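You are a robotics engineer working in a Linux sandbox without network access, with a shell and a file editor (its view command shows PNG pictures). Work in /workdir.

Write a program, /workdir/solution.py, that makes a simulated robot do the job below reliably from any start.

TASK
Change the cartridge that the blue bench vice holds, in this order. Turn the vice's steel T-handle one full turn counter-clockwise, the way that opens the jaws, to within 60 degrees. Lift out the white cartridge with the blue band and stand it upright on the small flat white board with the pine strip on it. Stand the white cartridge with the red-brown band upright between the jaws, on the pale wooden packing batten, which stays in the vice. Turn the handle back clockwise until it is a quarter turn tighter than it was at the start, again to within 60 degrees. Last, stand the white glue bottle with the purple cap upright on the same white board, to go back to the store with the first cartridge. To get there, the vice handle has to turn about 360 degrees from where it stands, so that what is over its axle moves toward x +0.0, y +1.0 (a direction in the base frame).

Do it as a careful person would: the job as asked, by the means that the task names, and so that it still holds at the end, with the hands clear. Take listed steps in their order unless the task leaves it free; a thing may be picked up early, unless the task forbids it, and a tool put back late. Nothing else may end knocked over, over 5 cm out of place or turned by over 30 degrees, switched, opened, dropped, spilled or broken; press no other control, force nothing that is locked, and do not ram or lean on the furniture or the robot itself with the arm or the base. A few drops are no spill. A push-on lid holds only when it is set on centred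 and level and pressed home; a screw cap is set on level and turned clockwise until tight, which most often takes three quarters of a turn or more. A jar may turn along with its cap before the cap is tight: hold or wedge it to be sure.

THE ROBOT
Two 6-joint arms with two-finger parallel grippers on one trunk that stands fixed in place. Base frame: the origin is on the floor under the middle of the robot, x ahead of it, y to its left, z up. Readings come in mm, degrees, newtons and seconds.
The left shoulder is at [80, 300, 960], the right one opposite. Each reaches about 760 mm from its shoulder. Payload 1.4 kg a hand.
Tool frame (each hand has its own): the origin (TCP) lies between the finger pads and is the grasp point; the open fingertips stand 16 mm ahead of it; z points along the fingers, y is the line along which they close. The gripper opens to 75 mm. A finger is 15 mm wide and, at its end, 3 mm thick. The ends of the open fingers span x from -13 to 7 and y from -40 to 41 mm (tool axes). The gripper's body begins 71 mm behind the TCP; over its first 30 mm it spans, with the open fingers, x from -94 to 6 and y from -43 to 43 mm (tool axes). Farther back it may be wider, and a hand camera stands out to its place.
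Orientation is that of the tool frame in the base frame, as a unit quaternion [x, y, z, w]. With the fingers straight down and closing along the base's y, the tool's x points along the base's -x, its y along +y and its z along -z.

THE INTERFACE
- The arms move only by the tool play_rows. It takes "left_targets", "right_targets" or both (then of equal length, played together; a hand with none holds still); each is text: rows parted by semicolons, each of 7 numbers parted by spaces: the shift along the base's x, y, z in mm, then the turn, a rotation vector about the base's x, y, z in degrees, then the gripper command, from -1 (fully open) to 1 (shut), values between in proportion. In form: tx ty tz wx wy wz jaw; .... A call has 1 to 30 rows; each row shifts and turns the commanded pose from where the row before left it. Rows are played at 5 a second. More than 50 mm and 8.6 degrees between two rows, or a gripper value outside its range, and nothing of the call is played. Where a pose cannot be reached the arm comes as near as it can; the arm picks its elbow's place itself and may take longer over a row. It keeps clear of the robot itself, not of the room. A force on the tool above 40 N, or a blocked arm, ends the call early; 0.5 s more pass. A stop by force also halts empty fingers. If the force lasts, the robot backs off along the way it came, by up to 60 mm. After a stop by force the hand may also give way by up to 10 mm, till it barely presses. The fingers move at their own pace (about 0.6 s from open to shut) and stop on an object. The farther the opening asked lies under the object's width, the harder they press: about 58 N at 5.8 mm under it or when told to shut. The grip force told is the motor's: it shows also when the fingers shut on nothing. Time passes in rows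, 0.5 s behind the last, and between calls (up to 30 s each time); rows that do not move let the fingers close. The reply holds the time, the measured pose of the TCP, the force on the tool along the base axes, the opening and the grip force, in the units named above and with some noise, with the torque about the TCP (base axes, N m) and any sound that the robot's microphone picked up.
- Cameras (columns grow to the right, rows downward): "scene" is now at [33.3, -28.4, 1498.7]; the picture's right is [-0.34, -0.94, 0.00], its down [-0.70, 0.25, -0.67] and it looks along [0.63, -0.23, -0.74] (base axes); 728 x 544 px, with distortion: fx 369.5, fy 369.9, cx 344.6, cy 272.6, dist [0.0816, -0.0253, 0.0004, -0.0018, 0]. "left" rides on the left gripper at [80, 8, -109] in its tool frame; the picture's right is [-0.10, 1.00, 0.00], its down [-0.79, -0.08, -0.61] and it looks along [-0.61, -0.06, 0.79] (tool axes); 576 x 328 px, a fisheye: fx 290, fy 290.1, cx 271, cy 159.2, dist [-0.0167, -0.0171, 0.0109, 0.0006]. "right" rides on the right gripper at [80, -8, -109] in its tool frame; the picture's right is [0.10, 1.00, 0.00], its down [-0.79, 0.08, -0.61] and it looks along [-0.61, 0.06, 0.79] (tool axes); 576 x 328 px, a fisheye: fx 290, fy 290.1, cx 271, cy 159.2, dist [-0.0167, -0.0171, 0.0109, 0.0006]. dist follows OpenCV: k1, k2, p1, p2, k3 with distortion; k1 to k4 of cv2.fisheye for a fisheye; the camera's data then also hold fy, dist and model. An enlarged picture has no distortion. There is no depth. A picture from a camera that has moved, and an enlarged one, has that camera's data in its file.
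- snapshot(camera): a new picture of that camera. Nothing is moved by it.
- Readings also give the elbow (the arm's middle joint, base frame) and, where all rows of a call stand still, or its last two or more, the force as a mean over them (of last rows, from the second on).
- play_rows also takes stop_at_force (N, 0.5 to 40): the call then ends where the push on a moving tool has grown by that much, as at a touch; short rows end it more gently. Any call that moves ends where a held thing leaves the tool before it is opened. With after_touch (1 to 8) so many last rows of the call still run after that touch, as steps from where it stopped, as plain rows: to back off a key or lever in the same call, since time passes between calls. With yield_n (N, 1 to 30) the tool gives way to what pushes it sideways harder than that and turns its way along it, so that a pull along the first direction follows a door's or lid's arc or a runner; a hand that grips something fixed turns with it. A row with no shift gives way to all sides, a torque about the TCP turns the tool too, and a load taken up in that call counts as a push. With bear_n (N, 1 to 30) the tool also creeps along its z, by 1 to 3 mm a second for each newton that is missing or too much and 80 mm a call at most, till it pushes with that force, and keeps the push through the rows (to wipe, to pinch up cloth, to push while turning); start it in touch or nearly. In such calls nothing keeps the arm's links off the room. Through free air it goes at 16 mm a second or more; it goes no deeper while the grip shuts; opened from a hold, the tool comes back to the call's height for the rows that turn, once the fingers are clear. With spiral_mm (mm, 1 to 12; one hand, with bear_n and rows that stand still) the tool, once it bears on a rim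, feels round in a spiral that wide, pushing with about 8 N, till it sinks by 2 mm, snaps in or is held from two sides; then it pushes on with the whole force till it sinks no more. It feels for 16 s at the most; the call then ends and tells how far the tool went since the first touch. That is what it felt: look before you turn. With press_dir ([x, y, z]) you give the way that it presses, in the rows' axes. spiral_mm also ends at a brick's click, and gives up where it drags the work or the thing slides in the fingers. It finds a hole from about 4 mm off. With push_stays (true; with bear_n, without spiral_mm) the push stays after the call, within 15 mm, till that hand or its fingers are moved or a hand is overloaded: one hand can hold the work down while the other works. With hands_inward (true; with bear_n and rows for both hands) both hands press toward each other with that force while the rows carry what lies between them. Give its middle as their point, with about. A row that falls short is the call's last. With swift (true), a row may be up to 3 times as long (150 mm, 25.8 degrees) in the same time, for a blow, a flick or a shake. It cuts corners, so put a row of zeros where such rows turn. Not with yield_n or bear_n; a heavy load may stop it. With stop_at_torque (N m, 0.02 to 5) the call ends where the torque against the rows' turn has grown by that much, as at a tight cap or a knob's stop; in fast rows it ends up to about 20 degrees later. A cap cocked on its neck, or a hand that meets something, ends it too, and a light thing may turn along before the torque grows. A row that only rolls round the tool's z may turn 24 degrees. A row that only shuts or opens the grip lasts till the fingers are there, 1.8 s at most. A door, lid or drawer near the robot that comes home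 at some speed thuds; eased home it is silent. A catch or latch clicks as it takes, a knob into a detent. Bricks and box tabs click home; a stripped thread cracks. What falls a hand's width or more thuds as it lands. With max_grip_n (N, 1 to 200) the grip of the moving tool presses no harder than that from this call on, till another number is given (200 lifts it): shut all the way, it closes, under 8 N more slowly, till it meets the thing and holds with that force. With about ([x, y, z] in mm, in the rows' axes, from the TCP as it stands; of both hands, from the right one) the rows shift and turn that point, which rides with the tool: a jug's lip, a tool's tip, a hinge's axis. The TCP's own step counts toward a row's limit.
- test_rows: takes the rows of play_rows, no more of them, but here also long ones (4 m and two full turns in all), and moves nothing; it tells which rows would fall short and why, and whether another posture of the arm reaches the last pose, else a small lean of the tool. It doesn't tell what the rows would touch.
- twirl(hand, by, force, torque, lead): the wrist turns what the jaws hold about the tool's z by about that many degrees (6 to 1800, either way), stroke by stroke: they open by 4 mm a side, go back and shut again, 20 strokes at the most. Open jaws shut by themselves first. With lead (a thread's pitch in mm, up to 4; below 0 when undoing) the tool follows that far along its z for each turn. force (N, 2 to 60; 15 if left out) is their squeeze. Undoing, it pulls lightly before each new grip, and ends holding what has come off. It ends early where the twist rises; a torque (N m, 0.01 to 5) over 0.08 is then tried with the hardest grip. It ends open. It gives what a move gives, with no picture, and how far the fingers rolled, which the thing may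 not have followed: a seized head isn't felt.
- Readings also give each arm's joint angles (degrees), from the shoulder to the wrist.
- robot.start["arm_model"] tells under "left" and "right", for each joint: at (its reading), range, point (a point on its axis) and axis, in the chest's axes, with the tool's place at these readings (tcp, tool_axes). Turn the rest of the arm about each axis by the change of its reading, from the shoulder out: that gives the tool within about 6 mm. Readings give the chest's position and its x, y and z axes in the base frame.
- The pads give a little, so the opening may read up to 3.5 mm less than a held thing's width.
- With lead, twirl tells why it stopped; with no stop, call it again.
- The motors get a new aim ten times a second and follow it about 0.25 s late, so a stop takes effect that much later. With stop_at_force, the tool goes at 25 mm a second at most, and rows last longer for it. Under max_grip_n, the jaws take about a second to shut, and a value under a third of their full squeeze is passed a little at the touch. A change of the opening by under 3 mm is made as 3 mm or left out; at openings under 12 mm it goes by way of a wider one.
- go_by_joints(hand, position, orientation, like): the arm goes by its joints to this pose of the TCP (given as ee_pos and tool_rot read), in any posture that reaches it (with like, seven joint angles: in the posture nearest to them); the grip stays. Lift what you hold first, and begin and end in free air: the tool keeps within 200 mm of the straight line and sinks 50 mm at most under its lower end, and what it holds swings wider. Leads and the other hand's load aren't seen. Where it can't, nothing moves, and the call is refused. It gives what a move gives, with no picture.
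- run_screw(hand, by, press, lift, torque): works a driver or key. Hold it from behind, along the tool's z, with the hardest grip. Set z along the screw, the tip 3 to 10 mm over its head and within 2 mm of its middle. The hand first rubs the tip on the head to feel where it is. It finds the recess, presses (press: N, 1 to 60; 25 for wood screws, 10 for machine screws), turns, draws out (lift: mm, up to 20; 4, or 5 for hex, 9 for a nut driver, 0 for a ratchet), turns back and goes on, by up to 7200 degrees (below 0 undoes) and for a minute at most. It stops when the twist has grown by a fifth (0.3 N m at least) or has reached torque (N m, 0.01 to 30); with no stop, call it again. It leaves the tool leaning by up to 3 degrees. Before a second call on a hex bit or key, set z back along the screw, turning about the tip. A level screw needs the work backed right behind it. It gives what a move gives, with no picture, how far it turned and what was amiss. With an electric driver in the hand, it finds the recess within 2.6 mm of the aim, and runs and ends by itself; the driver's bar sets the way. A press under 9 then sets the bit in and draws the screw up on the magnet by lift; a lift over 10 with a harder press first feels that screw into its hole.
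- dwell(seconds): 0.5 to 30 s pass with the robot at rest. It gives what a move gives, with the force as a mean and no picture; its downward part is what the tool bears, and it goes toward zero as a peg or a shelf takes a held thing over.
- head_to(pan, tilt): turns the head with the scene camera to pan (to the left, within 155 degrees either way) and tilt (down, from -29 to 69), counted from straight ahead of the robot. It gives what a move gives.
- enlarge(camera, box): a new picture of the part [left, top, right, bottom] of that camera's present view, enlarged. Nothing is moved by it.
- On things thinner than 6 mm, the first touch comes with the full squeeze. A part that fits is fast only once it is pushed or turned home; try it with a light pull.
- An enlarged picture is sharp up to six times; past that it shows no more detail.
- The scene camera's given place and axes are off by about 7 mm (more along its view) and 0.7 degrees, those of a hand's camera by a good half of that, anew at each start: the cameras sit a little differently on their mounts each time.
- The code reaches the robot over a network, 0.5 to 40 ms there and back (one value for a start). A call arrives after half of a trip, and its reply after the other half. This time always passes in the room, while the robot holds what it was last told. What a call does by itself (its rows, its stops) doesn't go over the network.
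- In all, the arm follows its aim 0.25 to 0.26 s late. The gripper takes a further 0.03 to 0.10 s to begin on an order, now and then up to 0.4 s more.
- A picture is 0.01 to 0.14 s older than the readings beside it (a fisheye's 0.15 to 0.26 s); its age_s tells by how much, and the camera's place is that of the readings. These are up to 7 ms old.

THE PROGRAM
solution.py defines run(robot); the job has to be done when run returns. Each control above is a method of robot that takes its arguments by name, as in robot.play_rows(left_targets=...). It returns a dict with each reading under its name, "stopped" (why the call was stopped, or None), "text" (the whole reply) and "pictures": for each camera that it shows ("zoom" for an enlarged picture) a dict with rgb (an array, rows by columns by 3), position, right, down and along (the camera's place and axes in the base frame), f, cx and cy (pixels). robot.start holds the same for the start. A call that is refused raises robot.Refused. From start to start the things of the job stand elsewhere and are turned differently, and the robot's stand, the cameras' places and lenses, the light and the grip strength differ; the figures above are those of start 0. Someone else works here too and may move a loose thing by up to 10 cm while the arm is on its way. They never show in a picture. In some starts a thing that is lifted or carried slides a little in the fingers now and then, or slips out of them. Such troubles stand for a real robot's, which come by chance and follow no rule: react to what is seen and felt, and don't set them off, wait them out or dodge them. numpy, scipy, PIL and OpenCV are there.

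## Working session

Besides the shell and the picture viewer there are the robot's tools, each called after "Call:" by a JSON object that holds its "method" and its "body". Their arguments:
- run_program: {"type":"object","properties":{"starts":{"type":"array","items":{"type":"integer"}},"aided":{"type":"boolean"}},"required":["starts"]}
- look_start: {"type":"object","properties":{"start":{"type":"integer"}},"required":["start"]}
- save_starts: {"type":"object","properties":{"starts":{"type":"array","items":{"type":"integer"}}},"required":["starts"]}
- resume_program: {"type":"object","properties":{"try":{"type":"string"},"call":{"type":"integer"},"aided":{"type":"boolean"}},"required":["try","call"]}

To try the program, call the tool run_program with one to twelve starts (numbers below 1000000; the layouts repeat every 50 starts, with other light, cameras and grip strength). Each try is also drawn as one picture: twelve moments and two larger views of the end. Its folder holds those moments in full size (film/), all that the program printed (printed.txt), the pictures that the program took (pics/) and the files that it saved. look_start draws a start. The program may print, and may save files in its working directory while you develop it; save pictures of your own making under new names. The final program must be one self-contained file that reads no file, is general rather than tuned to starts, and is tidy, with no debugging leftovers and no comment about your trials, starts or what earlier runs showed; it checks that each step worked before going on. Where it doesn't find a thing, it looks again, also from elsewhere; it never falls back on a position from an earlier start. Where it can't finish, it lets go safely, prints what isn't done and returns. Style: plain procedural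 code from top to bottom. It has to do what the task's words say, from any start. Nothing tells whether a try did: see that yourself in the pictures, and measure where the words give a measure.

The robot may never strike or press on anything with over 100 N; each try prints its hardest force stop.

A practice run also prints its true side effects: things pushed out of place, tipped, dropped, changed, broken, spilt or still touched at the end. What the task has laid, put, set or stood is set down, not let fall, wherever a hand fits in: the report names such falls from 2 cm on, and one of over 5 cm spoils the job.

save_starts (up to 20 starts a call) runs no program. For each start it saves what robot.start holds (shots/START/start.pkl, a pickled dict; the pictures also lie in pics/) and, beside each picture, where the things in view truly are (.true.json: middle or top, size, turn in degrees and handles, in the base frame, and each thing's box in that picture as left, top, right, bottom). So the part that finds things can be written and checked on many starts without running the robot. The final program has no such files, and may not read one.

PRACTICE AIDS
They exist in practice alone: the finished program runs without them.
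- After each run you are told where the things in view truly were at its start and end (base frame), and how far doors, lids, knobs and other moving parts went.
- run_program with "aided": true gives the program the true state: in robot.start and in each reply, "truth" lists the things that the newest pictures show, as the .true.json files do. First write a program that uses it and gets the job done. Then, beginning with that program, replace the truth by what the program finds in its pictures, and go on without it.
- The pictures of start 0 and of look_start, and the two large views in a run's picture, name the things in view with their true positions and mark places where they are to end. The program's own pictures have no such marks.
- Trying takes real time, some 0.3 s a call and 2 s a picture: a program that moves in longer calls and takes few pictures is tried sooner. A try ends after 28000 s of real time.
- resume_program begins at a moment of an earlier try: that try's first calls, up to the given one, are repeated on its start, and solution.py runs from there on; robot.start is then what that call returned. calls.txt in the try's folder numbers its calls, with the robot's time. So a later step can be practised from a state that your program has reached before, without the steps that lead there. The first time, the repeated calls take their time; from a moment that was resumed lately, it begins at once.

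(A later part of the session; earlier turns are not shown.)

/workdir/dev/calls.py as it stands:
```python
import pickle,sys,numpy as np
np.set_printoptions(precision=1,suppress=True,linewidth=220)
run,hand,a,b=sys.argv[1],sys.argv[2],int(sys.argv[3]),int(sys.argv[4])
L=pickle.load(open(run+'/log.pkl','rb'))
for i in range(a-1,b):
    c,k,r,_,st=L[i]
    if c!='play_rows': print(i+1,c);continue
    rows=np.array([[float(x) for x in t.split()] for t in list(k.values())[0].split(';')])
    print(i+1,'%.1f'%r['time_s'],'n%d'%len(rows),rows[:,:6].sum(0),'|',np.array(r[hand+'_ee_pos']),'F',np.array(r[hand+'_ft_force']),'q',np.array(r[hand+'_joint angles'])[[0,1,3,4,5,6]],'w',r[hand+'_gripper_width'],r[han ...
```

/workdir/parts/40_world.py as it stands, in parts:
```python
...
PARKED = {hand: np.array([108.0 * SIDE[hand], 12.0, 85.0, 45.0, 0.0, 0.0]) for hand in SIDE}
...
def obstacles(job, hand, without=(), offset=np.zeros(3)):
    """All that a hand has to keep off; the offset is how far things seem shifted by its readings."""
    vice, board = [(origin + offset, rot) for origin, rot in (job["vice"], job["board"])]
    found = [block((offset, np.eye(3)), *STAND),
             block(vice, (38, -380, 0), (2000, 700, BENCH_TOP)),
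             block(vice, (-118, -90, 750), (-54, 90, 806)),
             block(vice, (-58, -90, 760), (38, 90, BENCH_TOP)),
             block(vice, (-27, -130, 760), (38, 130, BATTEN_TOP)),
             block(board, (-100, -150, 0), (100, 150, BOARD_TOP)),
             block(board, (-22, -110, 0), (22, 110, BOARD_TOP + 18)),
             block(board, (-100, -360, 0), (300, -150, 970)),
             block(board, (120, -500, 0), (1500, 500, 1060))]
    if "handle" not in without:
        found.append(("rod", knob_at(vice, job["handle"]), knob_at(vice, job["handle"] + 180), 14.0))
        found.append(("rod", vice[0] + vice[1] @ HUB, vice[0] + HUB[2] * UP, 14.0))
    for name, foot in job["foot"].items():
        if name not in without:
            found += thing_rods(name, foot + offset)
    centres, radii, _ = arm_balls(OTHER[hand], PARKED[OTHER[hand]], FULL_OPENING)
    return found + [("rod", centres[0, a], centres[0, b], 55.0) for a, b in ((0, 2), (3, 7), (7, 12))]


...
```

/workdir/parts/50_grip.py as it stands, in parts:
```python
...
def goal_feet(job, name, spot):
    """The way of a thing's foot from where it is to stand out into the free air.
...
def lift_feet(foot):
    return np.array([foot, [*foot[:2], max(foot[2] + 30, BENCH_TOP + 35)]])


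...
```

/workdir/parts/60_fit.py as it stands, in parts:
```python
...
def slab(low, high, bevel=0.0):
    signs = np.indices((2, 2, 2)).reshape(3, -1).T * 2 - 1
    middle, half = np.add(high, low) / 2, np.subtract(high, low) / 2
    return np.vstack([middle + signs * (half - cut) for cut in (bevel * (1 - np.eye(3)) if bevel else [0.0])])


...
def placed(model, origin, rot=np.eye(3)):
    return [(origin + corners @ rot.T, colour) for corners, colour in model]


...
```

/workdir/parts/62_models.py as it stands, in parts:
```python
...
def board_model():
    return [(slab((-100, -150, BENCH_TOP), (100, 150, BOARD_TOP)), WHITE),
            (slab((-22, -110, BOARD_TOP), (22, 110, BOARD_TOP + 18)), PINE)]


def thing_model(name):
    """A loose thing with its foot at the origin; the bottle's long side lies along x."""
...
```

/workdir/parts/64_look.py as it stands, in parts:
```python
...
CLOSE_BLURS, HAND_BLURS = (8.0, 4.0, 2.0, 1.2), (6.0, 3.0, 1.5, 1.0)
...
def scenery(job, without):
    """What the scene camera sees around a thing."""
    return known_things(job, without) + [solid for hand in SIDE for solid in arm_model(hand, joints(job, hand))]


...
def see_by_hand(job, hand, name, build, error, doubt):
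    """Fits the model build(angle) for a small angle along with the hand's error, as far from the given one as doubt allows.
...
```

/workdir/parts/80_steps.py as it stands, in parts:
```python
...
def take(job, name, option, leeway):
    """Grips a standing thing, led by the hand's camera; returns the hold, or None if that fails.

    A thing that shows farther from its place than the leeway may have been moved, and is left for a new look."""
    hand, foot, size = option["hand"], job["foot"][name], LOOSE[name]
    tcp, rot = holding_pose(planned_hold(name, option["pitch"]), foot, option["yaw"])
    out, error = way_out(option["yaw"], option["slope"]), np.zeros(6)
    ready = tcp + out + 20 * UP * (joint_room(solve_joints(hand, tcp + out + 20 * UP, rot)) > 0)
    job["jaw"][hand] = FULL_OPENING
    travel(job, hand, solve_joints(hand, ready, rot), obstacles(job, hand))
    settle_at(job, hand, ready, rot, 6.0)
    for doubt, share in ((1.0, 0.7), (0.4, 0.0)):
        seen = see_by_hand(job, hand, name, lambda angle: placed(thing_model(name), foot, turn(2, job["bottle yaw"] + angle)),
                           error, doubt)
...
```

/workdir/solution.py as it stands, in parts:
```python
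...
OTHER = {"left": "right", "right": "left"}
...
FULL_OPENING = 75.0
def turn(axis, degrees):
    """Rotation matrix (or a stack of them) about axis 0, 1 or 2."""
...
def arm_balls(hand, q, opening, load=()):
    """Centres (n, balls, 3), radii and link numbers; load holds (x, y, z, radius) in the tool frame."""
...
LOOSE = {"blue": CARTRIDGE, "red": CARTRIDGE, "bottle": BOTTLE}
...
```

```bash
cd /workdir; grep -n "bottle" runs/027_start106/notes.txt | tail -12 | cut -c1-200; echo; awk '/bottle \{/{f=1} f' runs/027_start106/notes.txt | cut -c1-200; echo; awk '/bottle \{/{f=1} f' runs/027_start118/notes.txt | cut -c1-200
```

```text
40:80 stands bottle [580.6 124.9 860. ] [-0.2 -0.1 85.1] 0.58 True
62:113 stands bottle [580.4 124.8 860. ] [-0.1  0.  85.7] 0.59 True
66:121 stands bottle [580.3 124.8 860. ] [ 0.3 -0.3 88.1] 0.56 True
91:160 stands bottle [580.6 124.5 860. ] [-0.   0.4 87. ] 0.58 True
129:224 stands bottle [580.6 124.9 860. ] [ 0.1  0.1 86.9] 0.58 True
130:224 bottle {'merit': np.float64(37.11806282767004), 'hand': 'left', 'pitch': 34.0, 'yaw': np.float64(-71.08104112938011), 'slope': 34, 'spot': (-1, 105)}
131:226 hand left bottle [-0.3 -8.5 -1.1  0.5  3.6 -0.5 -0.6] 0.56 True
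132:229 hand left bottle [-1.6 -7.4  0.2  0.1  3.7 -0.7 -0.7] 0.41 True
135:233  carry bottle [658.3  73.1 877. ] -21.44 35 2
138:236 hover bottle left (array([88.3,  7.3, 67.2]), array([[-0.6,  0. ,  0.8],
141:238 held left bottle [-1.6 -7.4  0.2] [  0.7 -28.4   9.4   9.8   0. ] 0.43
156:266 stands bottle [657.2  72.6 877. ] [-18.3 -15.  -23.3] 0.63 True

224 bottle {'merit': np.float64(37.11806282767004), 'hand': 'left', 'pitch': 34.0, 'yaw': np.float64(-71.08104112938011), 'slope': 34, 'spot': (-1, 105)}
226 hand left bottle [-0.3 -8.5 -1.1  0.5  3.6 -0.5 -0.6] 0.56 True
229 hand left bottle [-1.6 -7.4  0.2  0.1  3.7 -0.7 -0.7] 0.41 True
231   gripped 41.00 [ -8.6  45.1  62.7  41.7 -47.7  47. ] -71.08 86.90
233    lifted [-0.7 -0.8  0.5]
233  carry bottle [658.3  73.1 877. ] -21.44 35 2
235    off [-0.8  0.7 -0.8]
236 sag 29 40.00
236 hover bottle left (array([88.3,  7.3, 67.2]), array([[-0.6,  0. ,  0.8],
       [-0.1,  1. , -0. ],
       [-0.8, -0.1, -0.6]])) [642.7  65.7 882.2]
238 held left bottle [-1.6 -7.4  0.2] [  0.7 -28.4   9.4   9.8   0. ] 0.43
240 board [724.4 -31.8   0. ] [724.2 -31.8  -0. ] 0.63
244    off [-0.5  0.1 -2.9]
246    off [-0.6  0.9  2.4]
247    lower 18.93 10.80 1.32
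248    lower 19.07 0.90 -0.66
248    stands off [-6.1  3.4 -5.4]
250    lifted [ 0.2 -0.3  4.1]
253    off [ 0.5 -2.1  0.6]
254    lower 19.88 4.10 1.32
255    lower 19.44 0.80 -0.66
255    stands off [-1.1 -0.5 -0.4]
260 board [724.4 -31.8   0. ] [724.7 -31.8   0. ] 0.66
262 stands blue [661.7 -84.4 877. ] [-1.3  0.2  0.7] 0.63 True
264 stands red [ 515.6 -199.9  823. ] [0.2 0.1 7.2] 0.59 True
266 stands bottle [657.2  72.6 877. ] [-18.3 -15.  -23.3] 0.63 True
266 cpu 70.77

218 bottle {'merit': np.float64(4.458412978347119), 'hand': 'right', 'pitch': 22.0, 'yaw': np.float64(16.18996411272342), 'slope': 22, 'spot': (-1, 120)}
222 hand right bottle [ 0.9  6.7  8.4 -2.5  0.2 -0.5  0.2] 0.46 True
225 hand right bottle [-1.7  8.5  8.  -2.5  0.1 -0.2 -0.8] 0.43 True
229   again 48.60 48.50
229   gripped 48.50 [17.6 50.4 66.1 -4.2 -2.4 -1.8] 16.19 45.17
231    lifted [0.2 0.4 5.6]
231  carry bottle [ 607.9 -209.7  877. ] 2.76 22 1
234    off [ 2.5 -0.1  3. ]
235 sag 177 -3.00
235 hover bottle right (array([66.8,  3.4, 28.1]), array([[-0.4,  0. ,  0.9],
       [-0. ,  1. , -0. ],
       [-0.9, -0. , -0.4]])) [ 594.7 -201.   933. ]
237 held right bottle [-1.7  8.5  8. ] [-9.8  5.   8.3  3.1  0.5] 0.46
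239 board [ 672.1 -330.6   -0.8] [ 672.7 -330.7   -0.6] 0.65
241    off [ 0.7  0.5 -2.2]
243    off [ 0.3 -0.4  0.9]
244    lower 18.78 5.80 1.32
245    lower 19.17 0.80 -0.66
245    stands off [-1.9 -0.6 -1.8]
251 board [ 672.1 -330.6   -0.8] [ 672.4 -330.7   -0.7] 0.69
253 stands blue [ 608.4 -330.1  877. ] [ 0.2 -0.3  1.1] 0.59 True
255 stands red [ 464.4 -455.1  823. ] [0.1 0.1 4.2] 0.60 True
257 stands bottle [ 605.9 -210.3  877. ] [-8.8 -0.8 32.4] 0.61 True
257 cpu 82.98
```

View /workdir/runs/027_start106/film.png

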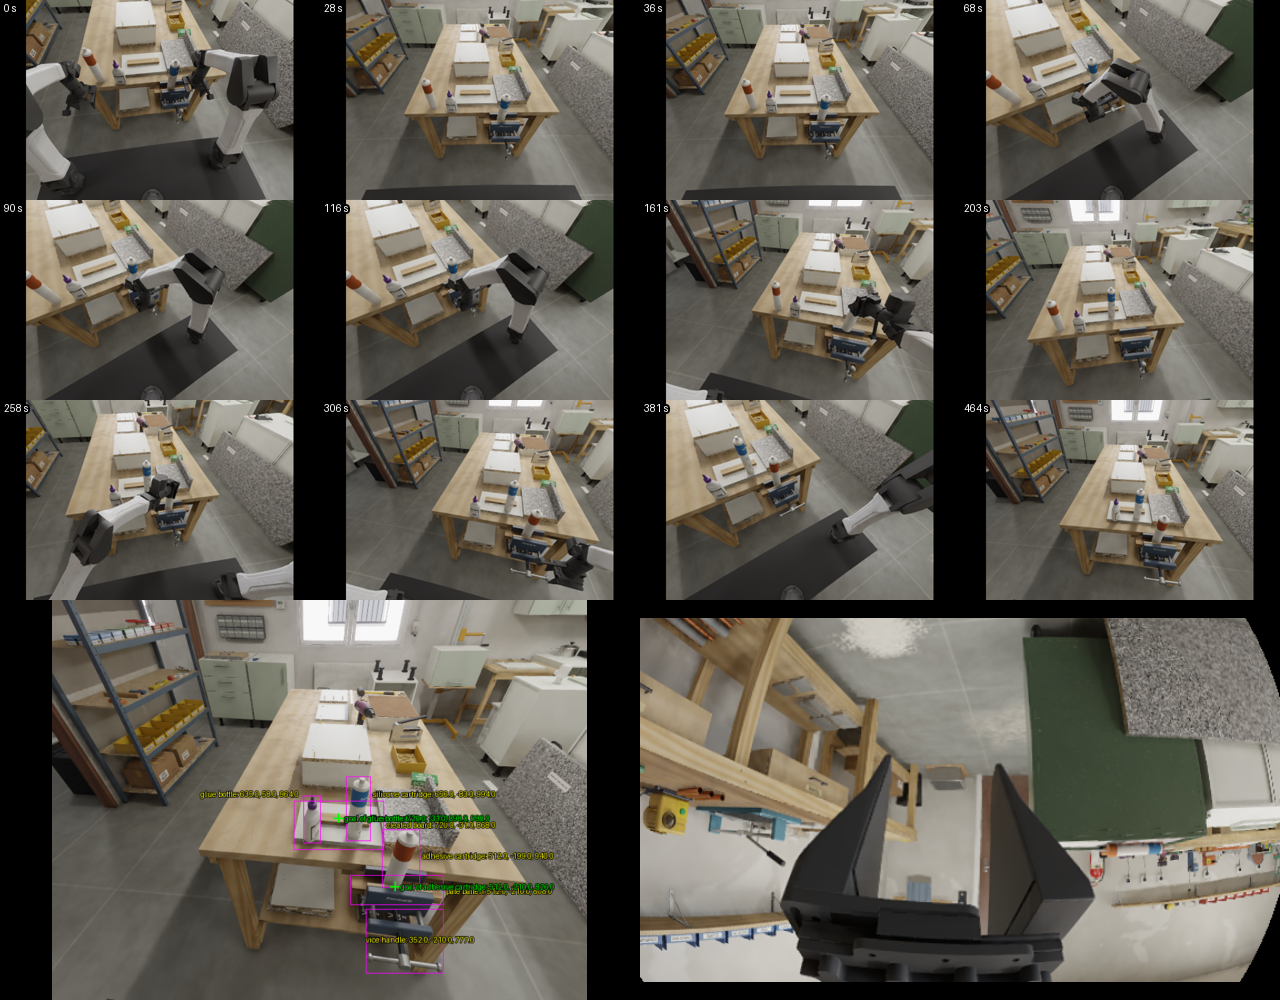

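```bash
cd /workdir; ls runs/027_start106/pics | grep png | tail -12; cat dev/mont.py | head -30; python3 dev/calls.py runs/027_start106 left 229 258
```

```text
254_zoom.png
256_zoom.png
258_zoom.png
260_left.png
264_left.png
271_left.png
273_zoom.png
275_zoom.png
297_zoom.png
299_zoom.png
301_zoom.png
303_zoom.png
import sys
from PIL import Image
def mont(fs,out,cols=3,scale=1.0):
    ims=[Image.open(f).convert('RGB') if isinstance(f,str) else f for f in fs]
    ims=[i.resize((int(i.size[0]*scale),int(i.size[1]*scale)),Image.LANCZOS) for i in ims]
    w=max(i.size[0] for i in ims);h=max(i.size[1] for i in ims)
    W=Image.new('RGB',(w*min(cols,len(ims)),h*((len(ims)+cols-1)//cols)))
    for k,i in enumerate(ims): W.paste(i,((k%cols)*w,(k//cols)*h))
    W.save(out)
if __name__=='__main__': mont(sys.argv[3:],'/workdir/v/a.png',int(sys.argv[1]),float(sys.argv[2]))
229 snapshot
230 404.4 n5 [ 16.3 -46.3 -29.9  -0.1  -0.2   0.1] | [577.9 120.4 931.8] F [-5.5  1.2  0.2] q [  8.4  45.1  62.9  41.7  42.2 -47.4] w 74.9 0.0  []
231 406.0 n3 [0. 0. 0. 0. 0. 0.] | [577.9 119.5 932.1] F [-4.9  1.  -0.1] q [  8.6  45.1  62.7  41.7  42.3 -47. ] w 41.0 56.0  []
232 409.1 n9 [ 5.1 -4.7 55.7 -1.9 -3.3 -0.9] | [582.6 117.3 967.2] F [-3.3 -0.6 -0.2] q [  8.6  45.   55.6  47.2  42.1 -46.6] w 36.8 56.0  []
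233 410.6 n5 [-3.8  1.8 -0.5  0.3  0.9  0. ] | [577.5 119.  967.6] F [ 3.8  1.  -0.6] q [  8.6  45.   55.1  49.4  42.1 -46.9] w 36.8 56.1  []
234 414.7 n18 [ 67.4 -52.7  39.3  -4.2  -0.3  50.3] | [ 640.8   67.6 1006.6] F [ 0.1  1.1 -0.5] q [20.8 43.1 55.1 26.  86.9  2.8] w 36.8 56.4  []
235 416.4 n6 [  0.2  -1.6 -13.1   0.9   1.2   0.2] | [640.4  67.3 993.3] F [ 0.4 -0.8 -1.3] q [20.9 44.6 54.2 27.  87.4  3.1] w 36.8 55.8  []
236 snapshot
237 head_to
238 enlarge
239 head_to
240 enlarge
241 421.7 n9 [-2.6  0.2 40.2  0.2 -0.6 -0.3] | [ 639.7   65.1 1020.5] F [ 8.5 -3.6  0.2] q [21.3 47.2 43.  36.4 87.9  3. ] w 36.8 56.1  []
242 423.2 n5 [-0.6  1.4 10.6 -0.2 -0.8 -0.2] | [ 639.9   65.8 1023.2] F [ 7.9 -3.4 -0.3] q [21.2 47.  42.9 36.4 87.7  2.7] w 36.8 55.9  []
243 424.8 n5 [-0.7  0.8  8.3 -0.3 -0.6 -0. ] | [ 639.8   65.8 1038.5] F [ 3.9 -2.  -1.1] q [21.2 46.8 40.5 37.8 87.7  2.7] w 36.8 55.5  []
244 426.3 n5 [-0.2  0.6 -4.2  0.1  0.2 -0. ] | [ 639.2   66.4 1030.5] F [ 7.7 -3.   0.8] q [21.2 46.3 42.7 36.6 87.7  2.7] w 36.8 55.9  []
245 428.6 n9 [ 15.6  -0.2 -37.1  -0.1  -0.3  -0. ] | [ 651.1   65.8 1004.6] F [ 2.  -1.6  0. ] q [20.8 47.2 47.8 29.6 87.3  2.4] w 36.8 55.6  []
246 430.1 n5 [  2.2   0.5 -10.    0.1   0.6   0. ] | [652.3  67.8 994.7] F [ 6.5 -2.9  0.5] q [20.5 47.5 49.3 28.2 87.2  2.4] w 36.8 56.3  []
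247 432.2 n8 [ -5.5   2.3 -20.4   1.3   3.2   0. ] | [649.2  69.3 983.9] F [-4.4  0.  -1.5] q [20.5 48.1 49.6 29.2 87.1  2.1] w 36.8 56.2  []
248 434.3 n8 [ -6.5   2.7 -19.2   1.2   3.1   0. ] | [649.9  68.9 983. ] F [-5.5  1.4 -1.3] q [20.4 48.4 49.3 29.3 86.8  2.1] w 36.8 56.6  []
249 437.0 n11 [ 0.2 -6.8 84.1 -3.2 -7.7  0.1] | [ 646.6   67.4 1022.5] F [-0.7  1.4 -5. ] q [20.8 46.6 44.8 33.3 87.4  2.5] w 36.8 55.9  []
250 438.5 n5 [-5.9 -0.6  3.8  0.1  0.5 -0.1] | [ 639.3   66.7 1032. ] F [ 6.  -1.2  0.6] q [21.1 45.7 43.9 35.6 87.5  2.8] w 36.8 56.0  []
251 441.0 n10 [ 15.7  -0.6 -44.2   0.2   0.1   0. ] | [ 651.7   64.4 1000.2] F [ 1.6 -1.3 -0.4] q [20.8 46.5 50.6 26.9 87.4  2.8] w 36.8 55.8  []
252 442.6 n5 [  1.7   1.7 -11.1   0.5   1.   -0.1] | [652.1  65.3 990.9] F [ 0.8 -1.4  0.8] q [20.7 47.4 50.6 27.  87.2  2.6] w 36.8 56.4  []
253 444.1 n5 [ 1.1  1.1 -3.3  0.2  0.3  0.1] | [653.6  64.9 987.5] F [ 1.9 -1.3  0.1] q [20.7 48.2 49.7 27.4 87.2  2.6] w 36.8 56.4  []
254 446.2 n8 [ -5.7   2.4 -20.5   1.3   3.2   0. ] | [653.3  65.7 983.4] F [-6.8  2.4 -2.1] q [20.6 48.5 49.7 27.6 87.1  2.3] w 36.8 55.7  []
255 448.3 n8 [ -6.6   2.7 -19.7   1.3   3.2   0. ] | [653.3  65.7 982.6] F [-5.7  2.   0.1] q [20.6 48.8 49.1 28.1 87.1  2.4] w 36.8 56.1  []
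256 449.6 n3 [0. 0. 0. 0. 0. 0.] | [651.8  66.1 975.6] F [-6.   2.4 -0.9] q [20.6 49.4 49.  28.8 87.   2.3] w 74.6 0.1  []
257 451.3 n6 [-64.8  25.5  48.8  -0.6  -1.5   0.2] | [ 585.9   92.5 1005.7] F [ 5.1 -2.1  0.4] q [20.5 29.6 74.7 23.5 87.2  2.3] w 74.6 0.1  []
258 458.0 n30 [-661.6  624.4   26.1   -5.8   10.2  128.9] | [ -78.7  721.1 1037.5] F [ 1.3 -0.6 -3.3] q [-108.3   12.7   83.1   45.5   89.9   -0.1] w 74.6 0.0  []
```

```bash
cd /workdir; P=runs/027_start106/pics; python3 dev/mont.py 2 1.0 $P/264_left.png $P/271_left.png $P/273_zoom.png $P/303_zoom.png
```

```text
(no output)
```

View /workdir/v/a.png

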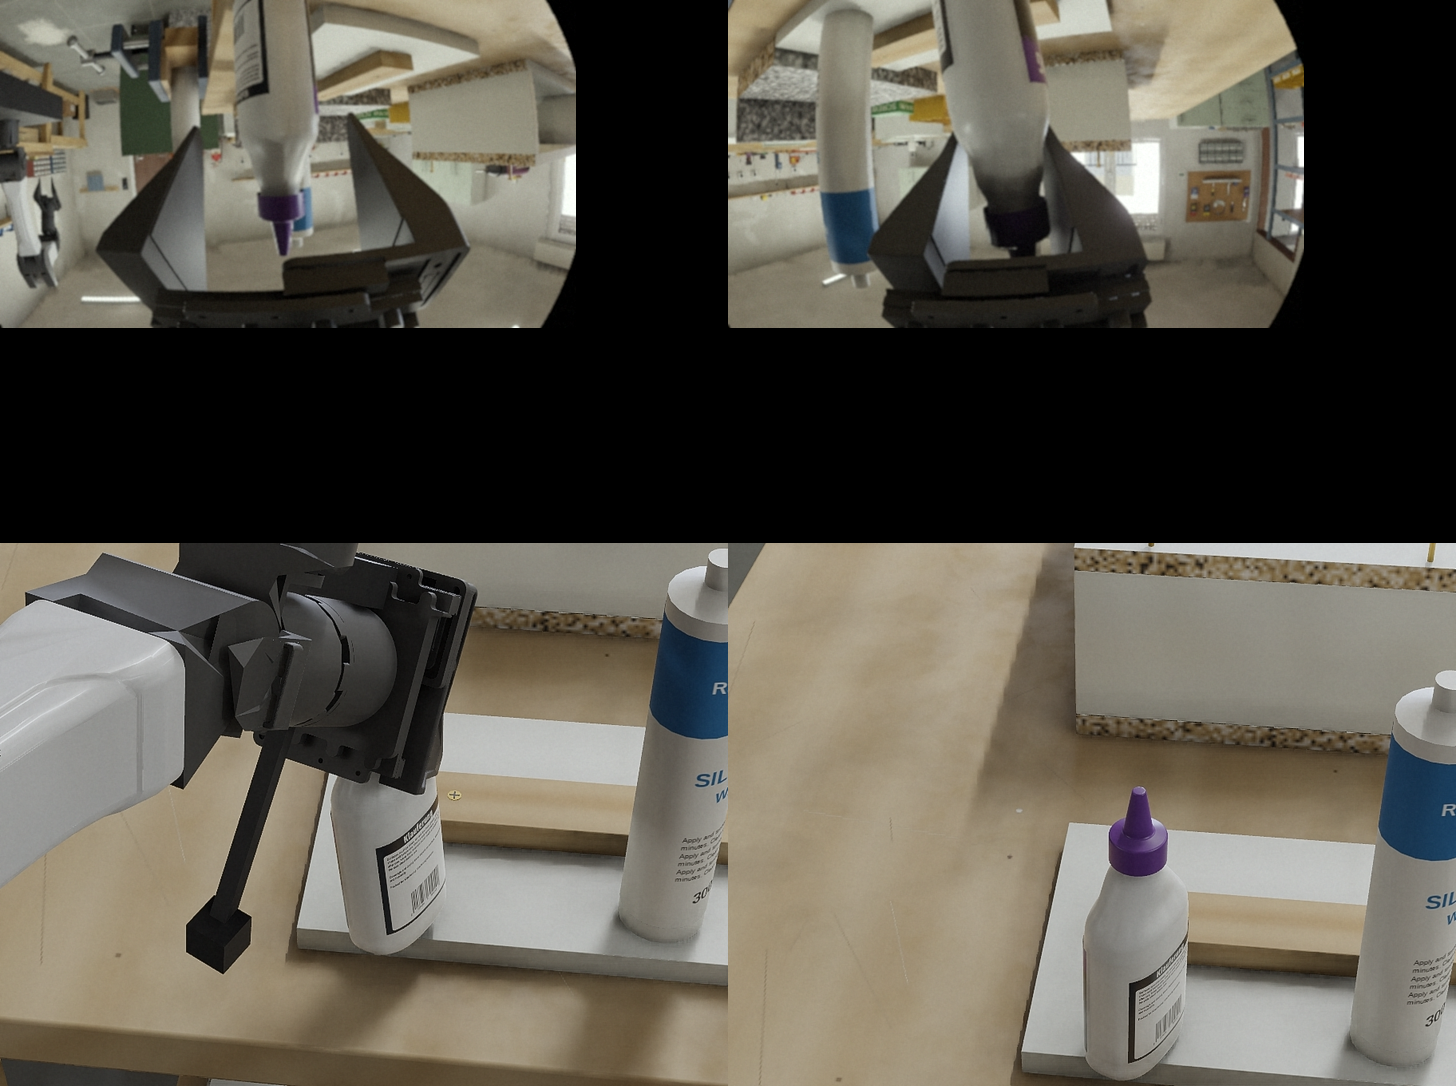

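```bash
cd /workdir; python3 - <<'EOF'
s=open('parts/10_kin.py').read()
if not s.startswith('"""'):
    doc='''"""Changes the cartridge in the bench vice, and stands the old cartridge and the glue bottle on the white board.

The head camera finds the vice, the board and the loose things by fitting their outlines to its pictures.
Each hand's camera then tells how far that hand's readings are off, just before it grips.
After every step the arm is parked and the result is checked in a new picture.
"""
'''
    open('parts/10_kin.py','w').write(doc+s)
EOF
cat > dev/final.sh <<'EOF'
cd /workdir; cat parts/[1-8]*.py | grep -v '#DEBUG' > solution.py
EOF
sh dev/final.sh; wc solution.py; grep -n "note(\|DEBUG\|pickle\|open(\|start [0-9]" solution.py
python3 - <<'EOF'
import ast,re,collections
src=open('/workdir/solution.py').read();t=ast.parse(src)
loads=collections.Counter(n.id for n in ast.walk(t) if isinstance(n,ast.Name) and isinstance(n.ctx,ast.Load))
for n in t.body:
    names=[]
    if isinstance(n,(ast.FunctionDef,ast.ClassDef)): names=[n.name]
    if isinstance(n,ast.Assign): names=[x.id for tt in n.targets for x in ast.walk(tt) if isinstance(x,ast.Name)]
    if isinstance(n,(ast.Import,ast.ImportFrom)): names=[(a.asname or a.name) for a in n.names]
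    for k in names:
        if not loads[k]: print('unused',k)
    if isinstance(n,ast.FunctionDef):
        st={x.id for x in ast.walk(n) if isinstance(x,ast.Name) and isinstance(x.ctx,ast.Store)}|{a.arg for x in ast.walk(n) if isinstance(x,ast.arguments) for a in x.args}
        ld={x.id for x in ast.walk(n) if isinstance(x,ast.Name) and isinstance(x.ctx,ast.Load)}
        if st-ld-{'_'}: print('unused local',n.name,st-ld)
print(max(map(len,src.split('\n'))), sum(len(l)>130 for l in src.split('\n')))
for m in re.finditer(r'[^\n]\n\n# -----',src): print('one blank before', src[m.end():m.end()+90].split('\n')[0][-30:])
EOF
```

```text
 1535 10304 77534 solution.py
unused local obstacles {'_', 'radii'}
unused run
136 3
one blank before --------------- choosing grips
one blank before - fitting outlines to pictures
one blank before ---- what the things look like
one blank before ---------------------- looking
one blank before ------------------- the handle
one blank before --------------- moving a thing
```

```bash
cd /workdir; python3 - <<'EOF'
import glob
for f in sorted(glob.glob('parts/[1-8]*.py'))[1:]:
    s=open(f).read();open(f,'w').write('\n\n'+s.lstrip('\n'))
def sub(f,a,b):
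    s=open(f).read();assert s.count(a)==1,(f,a,s.count(a));open(f,'w').write(s.replace(a,b))
sub('parts/40_world.py','centres, radii, _ = arm_balls(OTHER[hand], PARKED[OTHER[hand]], FULL_OPENING)','centres = arm_balls(OTHER[hand], PARKED[OTHER[hand]], FULL_OPENING)[0]')
EOF
sh dev/final.sh; awk 'length>125{print FILENAME":"FNR": "$0}' parts/*.py | grep -v DEBUG; grep -c . solution.py; python3 - <<'EOF'
import re
s=open('/workdir/solution.py').read();print(len(re.findall(r'\n\n\n\n',s)))
EOF
```

```text
parts/50_grip.py:93:             take = best_stance(hand, hold, lift_feet(job["foot"][name]), blockers, job["bottle yaw"], 18.0 * (name == "bottle"))
parts/60_fit.py:143:             match = table.take(cells[:, ::2] * (2 * reach + 1) + cells[:, 1::2] + len(window) * np.arange(len(table))).mean(1)
parts/62_models.py:38:     tip, middle, root = slab((-8, 0.3, 16), (5, 2.2, 16)), slab((-28, 0.3, -15), (6, 8.6, -15)), slab((-63, 0.3, -52), (6.5, 24.5, -52))
parts/64_look.py:36:     """Pictures of the work place from each hand in turn, held high; their places are set right by the board, if that is known."""
parts/64_look.py:42:         seen = "board" in job and see_by_hand(job, hand, "board", lambda _: placed(board_model(), *job["board"]), np.zeros(6), 1.0)
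parts/64_look.py:183:     p, quality = best_fit(picture, lambda p: placed(vice_model(p[3])[-4:], origin + p[:3], rot), seeds, [doubt / 2] * 3 + [6],
parts/64_look.py:209:     p, quality = fit(picture, lambda p: placed(board_model(), *frame_at(p)), guess, (10, 10, 3), scenery(job, "board"), CLOSE_BLURS)
parts/64_look.py:319:     p, quality = fit(picture, lambda p: placed(model, foot - p[:3], spin([p[3], p[4], 0])), likely, spread, around, CLOSE_BLURS)
parts/80_steps.py:36:         seen = see_by_hand(job, hand, name, lambda angle: placed(thing_model(name), foot, turn(2, job["bottle yaw"] + angle)),
parts/80_steps.py:150:     spots.sort(key=lambda spot: -min(put_stance(job, hand, name, hold, goal_feet(job, name, spot), job["offset"][hand])[0], 12))
1238
3
```

```bash
cd /workdir; python3 - <<'EOF'
import glob
def sub(f,a,b):
    s=open(f).read();assert s.count(a)==1,(f,a,s.count(a));open(f,'w').write(s.replace(a,b))
sub('parts/50_grip.py','''lift_feet(job["foot"][name]), blockers, job["bottle yaw"], 18.0 * (name == "bottle"))''','''lift_feet(job["foot"][name]), blockers,
                               job["bottle yaw"], 18.0 * (name == "bottle"))''')
sub('parts/60_fit.py','''            match = table.take(cells[:, ::2] * (2 * reach + 1) + cells[:, 1::2] + len(window) * np.arange(len(table))).mean(1)
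''','''            places = cells[:, ::2] * (2 * reach + 1) + cells[:, 1::2]
            match = table.take(places + len(window) * np.arange(len(table))).mean(1)
''')
sub('parts/62_models.py','''    tip, middle, root = slab((-8, 0.3, 16), (5, 2.2, 16)), slab((-28, 0.3, -15), (6, 8.6, -15)), slab((-63, 0.3, -52), (6.5, 24.5, -52))
''','''    tip, middle = slab((-8, 0.3, 16), (5, 2.2, 16)), slab((-28, 0.3, -15), (6, 8.6, -15))
    root = slab((-63, 0.3, -52), (6.5, 24.5, -52))
''')
sub('parts/64_look.py','''held high; their places are set right by the board, if that is known."""''','''held high, and set right by the board if that is known."""''')
sub('parts/64_look.py','''lambda _: placed(board_model(), *job["board"]), np.zeros(6), 1.0)''','''lambda _: placed(board_model(), *job["board"]),
                                              np.zeros(6), 1.0)''')
sub('parts/64_look.py','''seeds, [doubt / 2] * 3 + [6],
                          around''','''seeds,
                          [doubt / 2] * 3 + [6], around''')
sub('parts/64_look.py','''(10, 10, 3), scenery(job, "board"), CLOSE_BLURS)''','''(10, 10, 3),
                     scenery(job, "board"), CLOSE_BLURS)''')
sub('parts/64_look.py','''likely, spread, around, CLOSE_BLURS)''','''likely, spread,
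                     around, CLOSE_BLURS)''')
sub('parts/80_steps.py','''        seen = see_by_hand(job, hand, name, lambda angle: placed(thing_model(name), foot, turn(2, job["bottle yaw"] + angle)),
                           error, doubt)''','''        seen = see_by_hand(job, hand, name, lambda angle: placed(model, foot, turn(2, job["bottle yaw"] + angle)),
                           error, doubt)''')
sub('parts/80_steps.py','''    hand, foot, size = option["hand"], job["foot"][name], LOOSE[name]
''','''    hand, foot, size, model = option["hand"], job["foot"][name], LOOSE[name], thing_model(name)
''')
sub('parts/80_steps.py','''goal_feet(job, name, spot), job["offset"][hand])[0], 12))''','''goal_feet(job, name, spot),
                                                job["offset"][hand])[0], 12))''')
for f in sorted(glob.glob('parts/[1-8]*.py')):
    s=open(f).read();open(f,'w').write(s.rstrip('\n')+'\n')
EOF
sh dev/final.sh; python3 - <<'EOF'
import re,ast
s=open('/workdir/solution.py').read();ast.parse(s);print(len(re.findall(r'\n\n\n\n',s)), max(map(len,s.split('\n'))))
EOF
cp solution.py dev/final_v1.py; md5sum solution.py
```

```text
0 125
84dd9c9afdf6601cfefbb191ec969602  solution.py
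```

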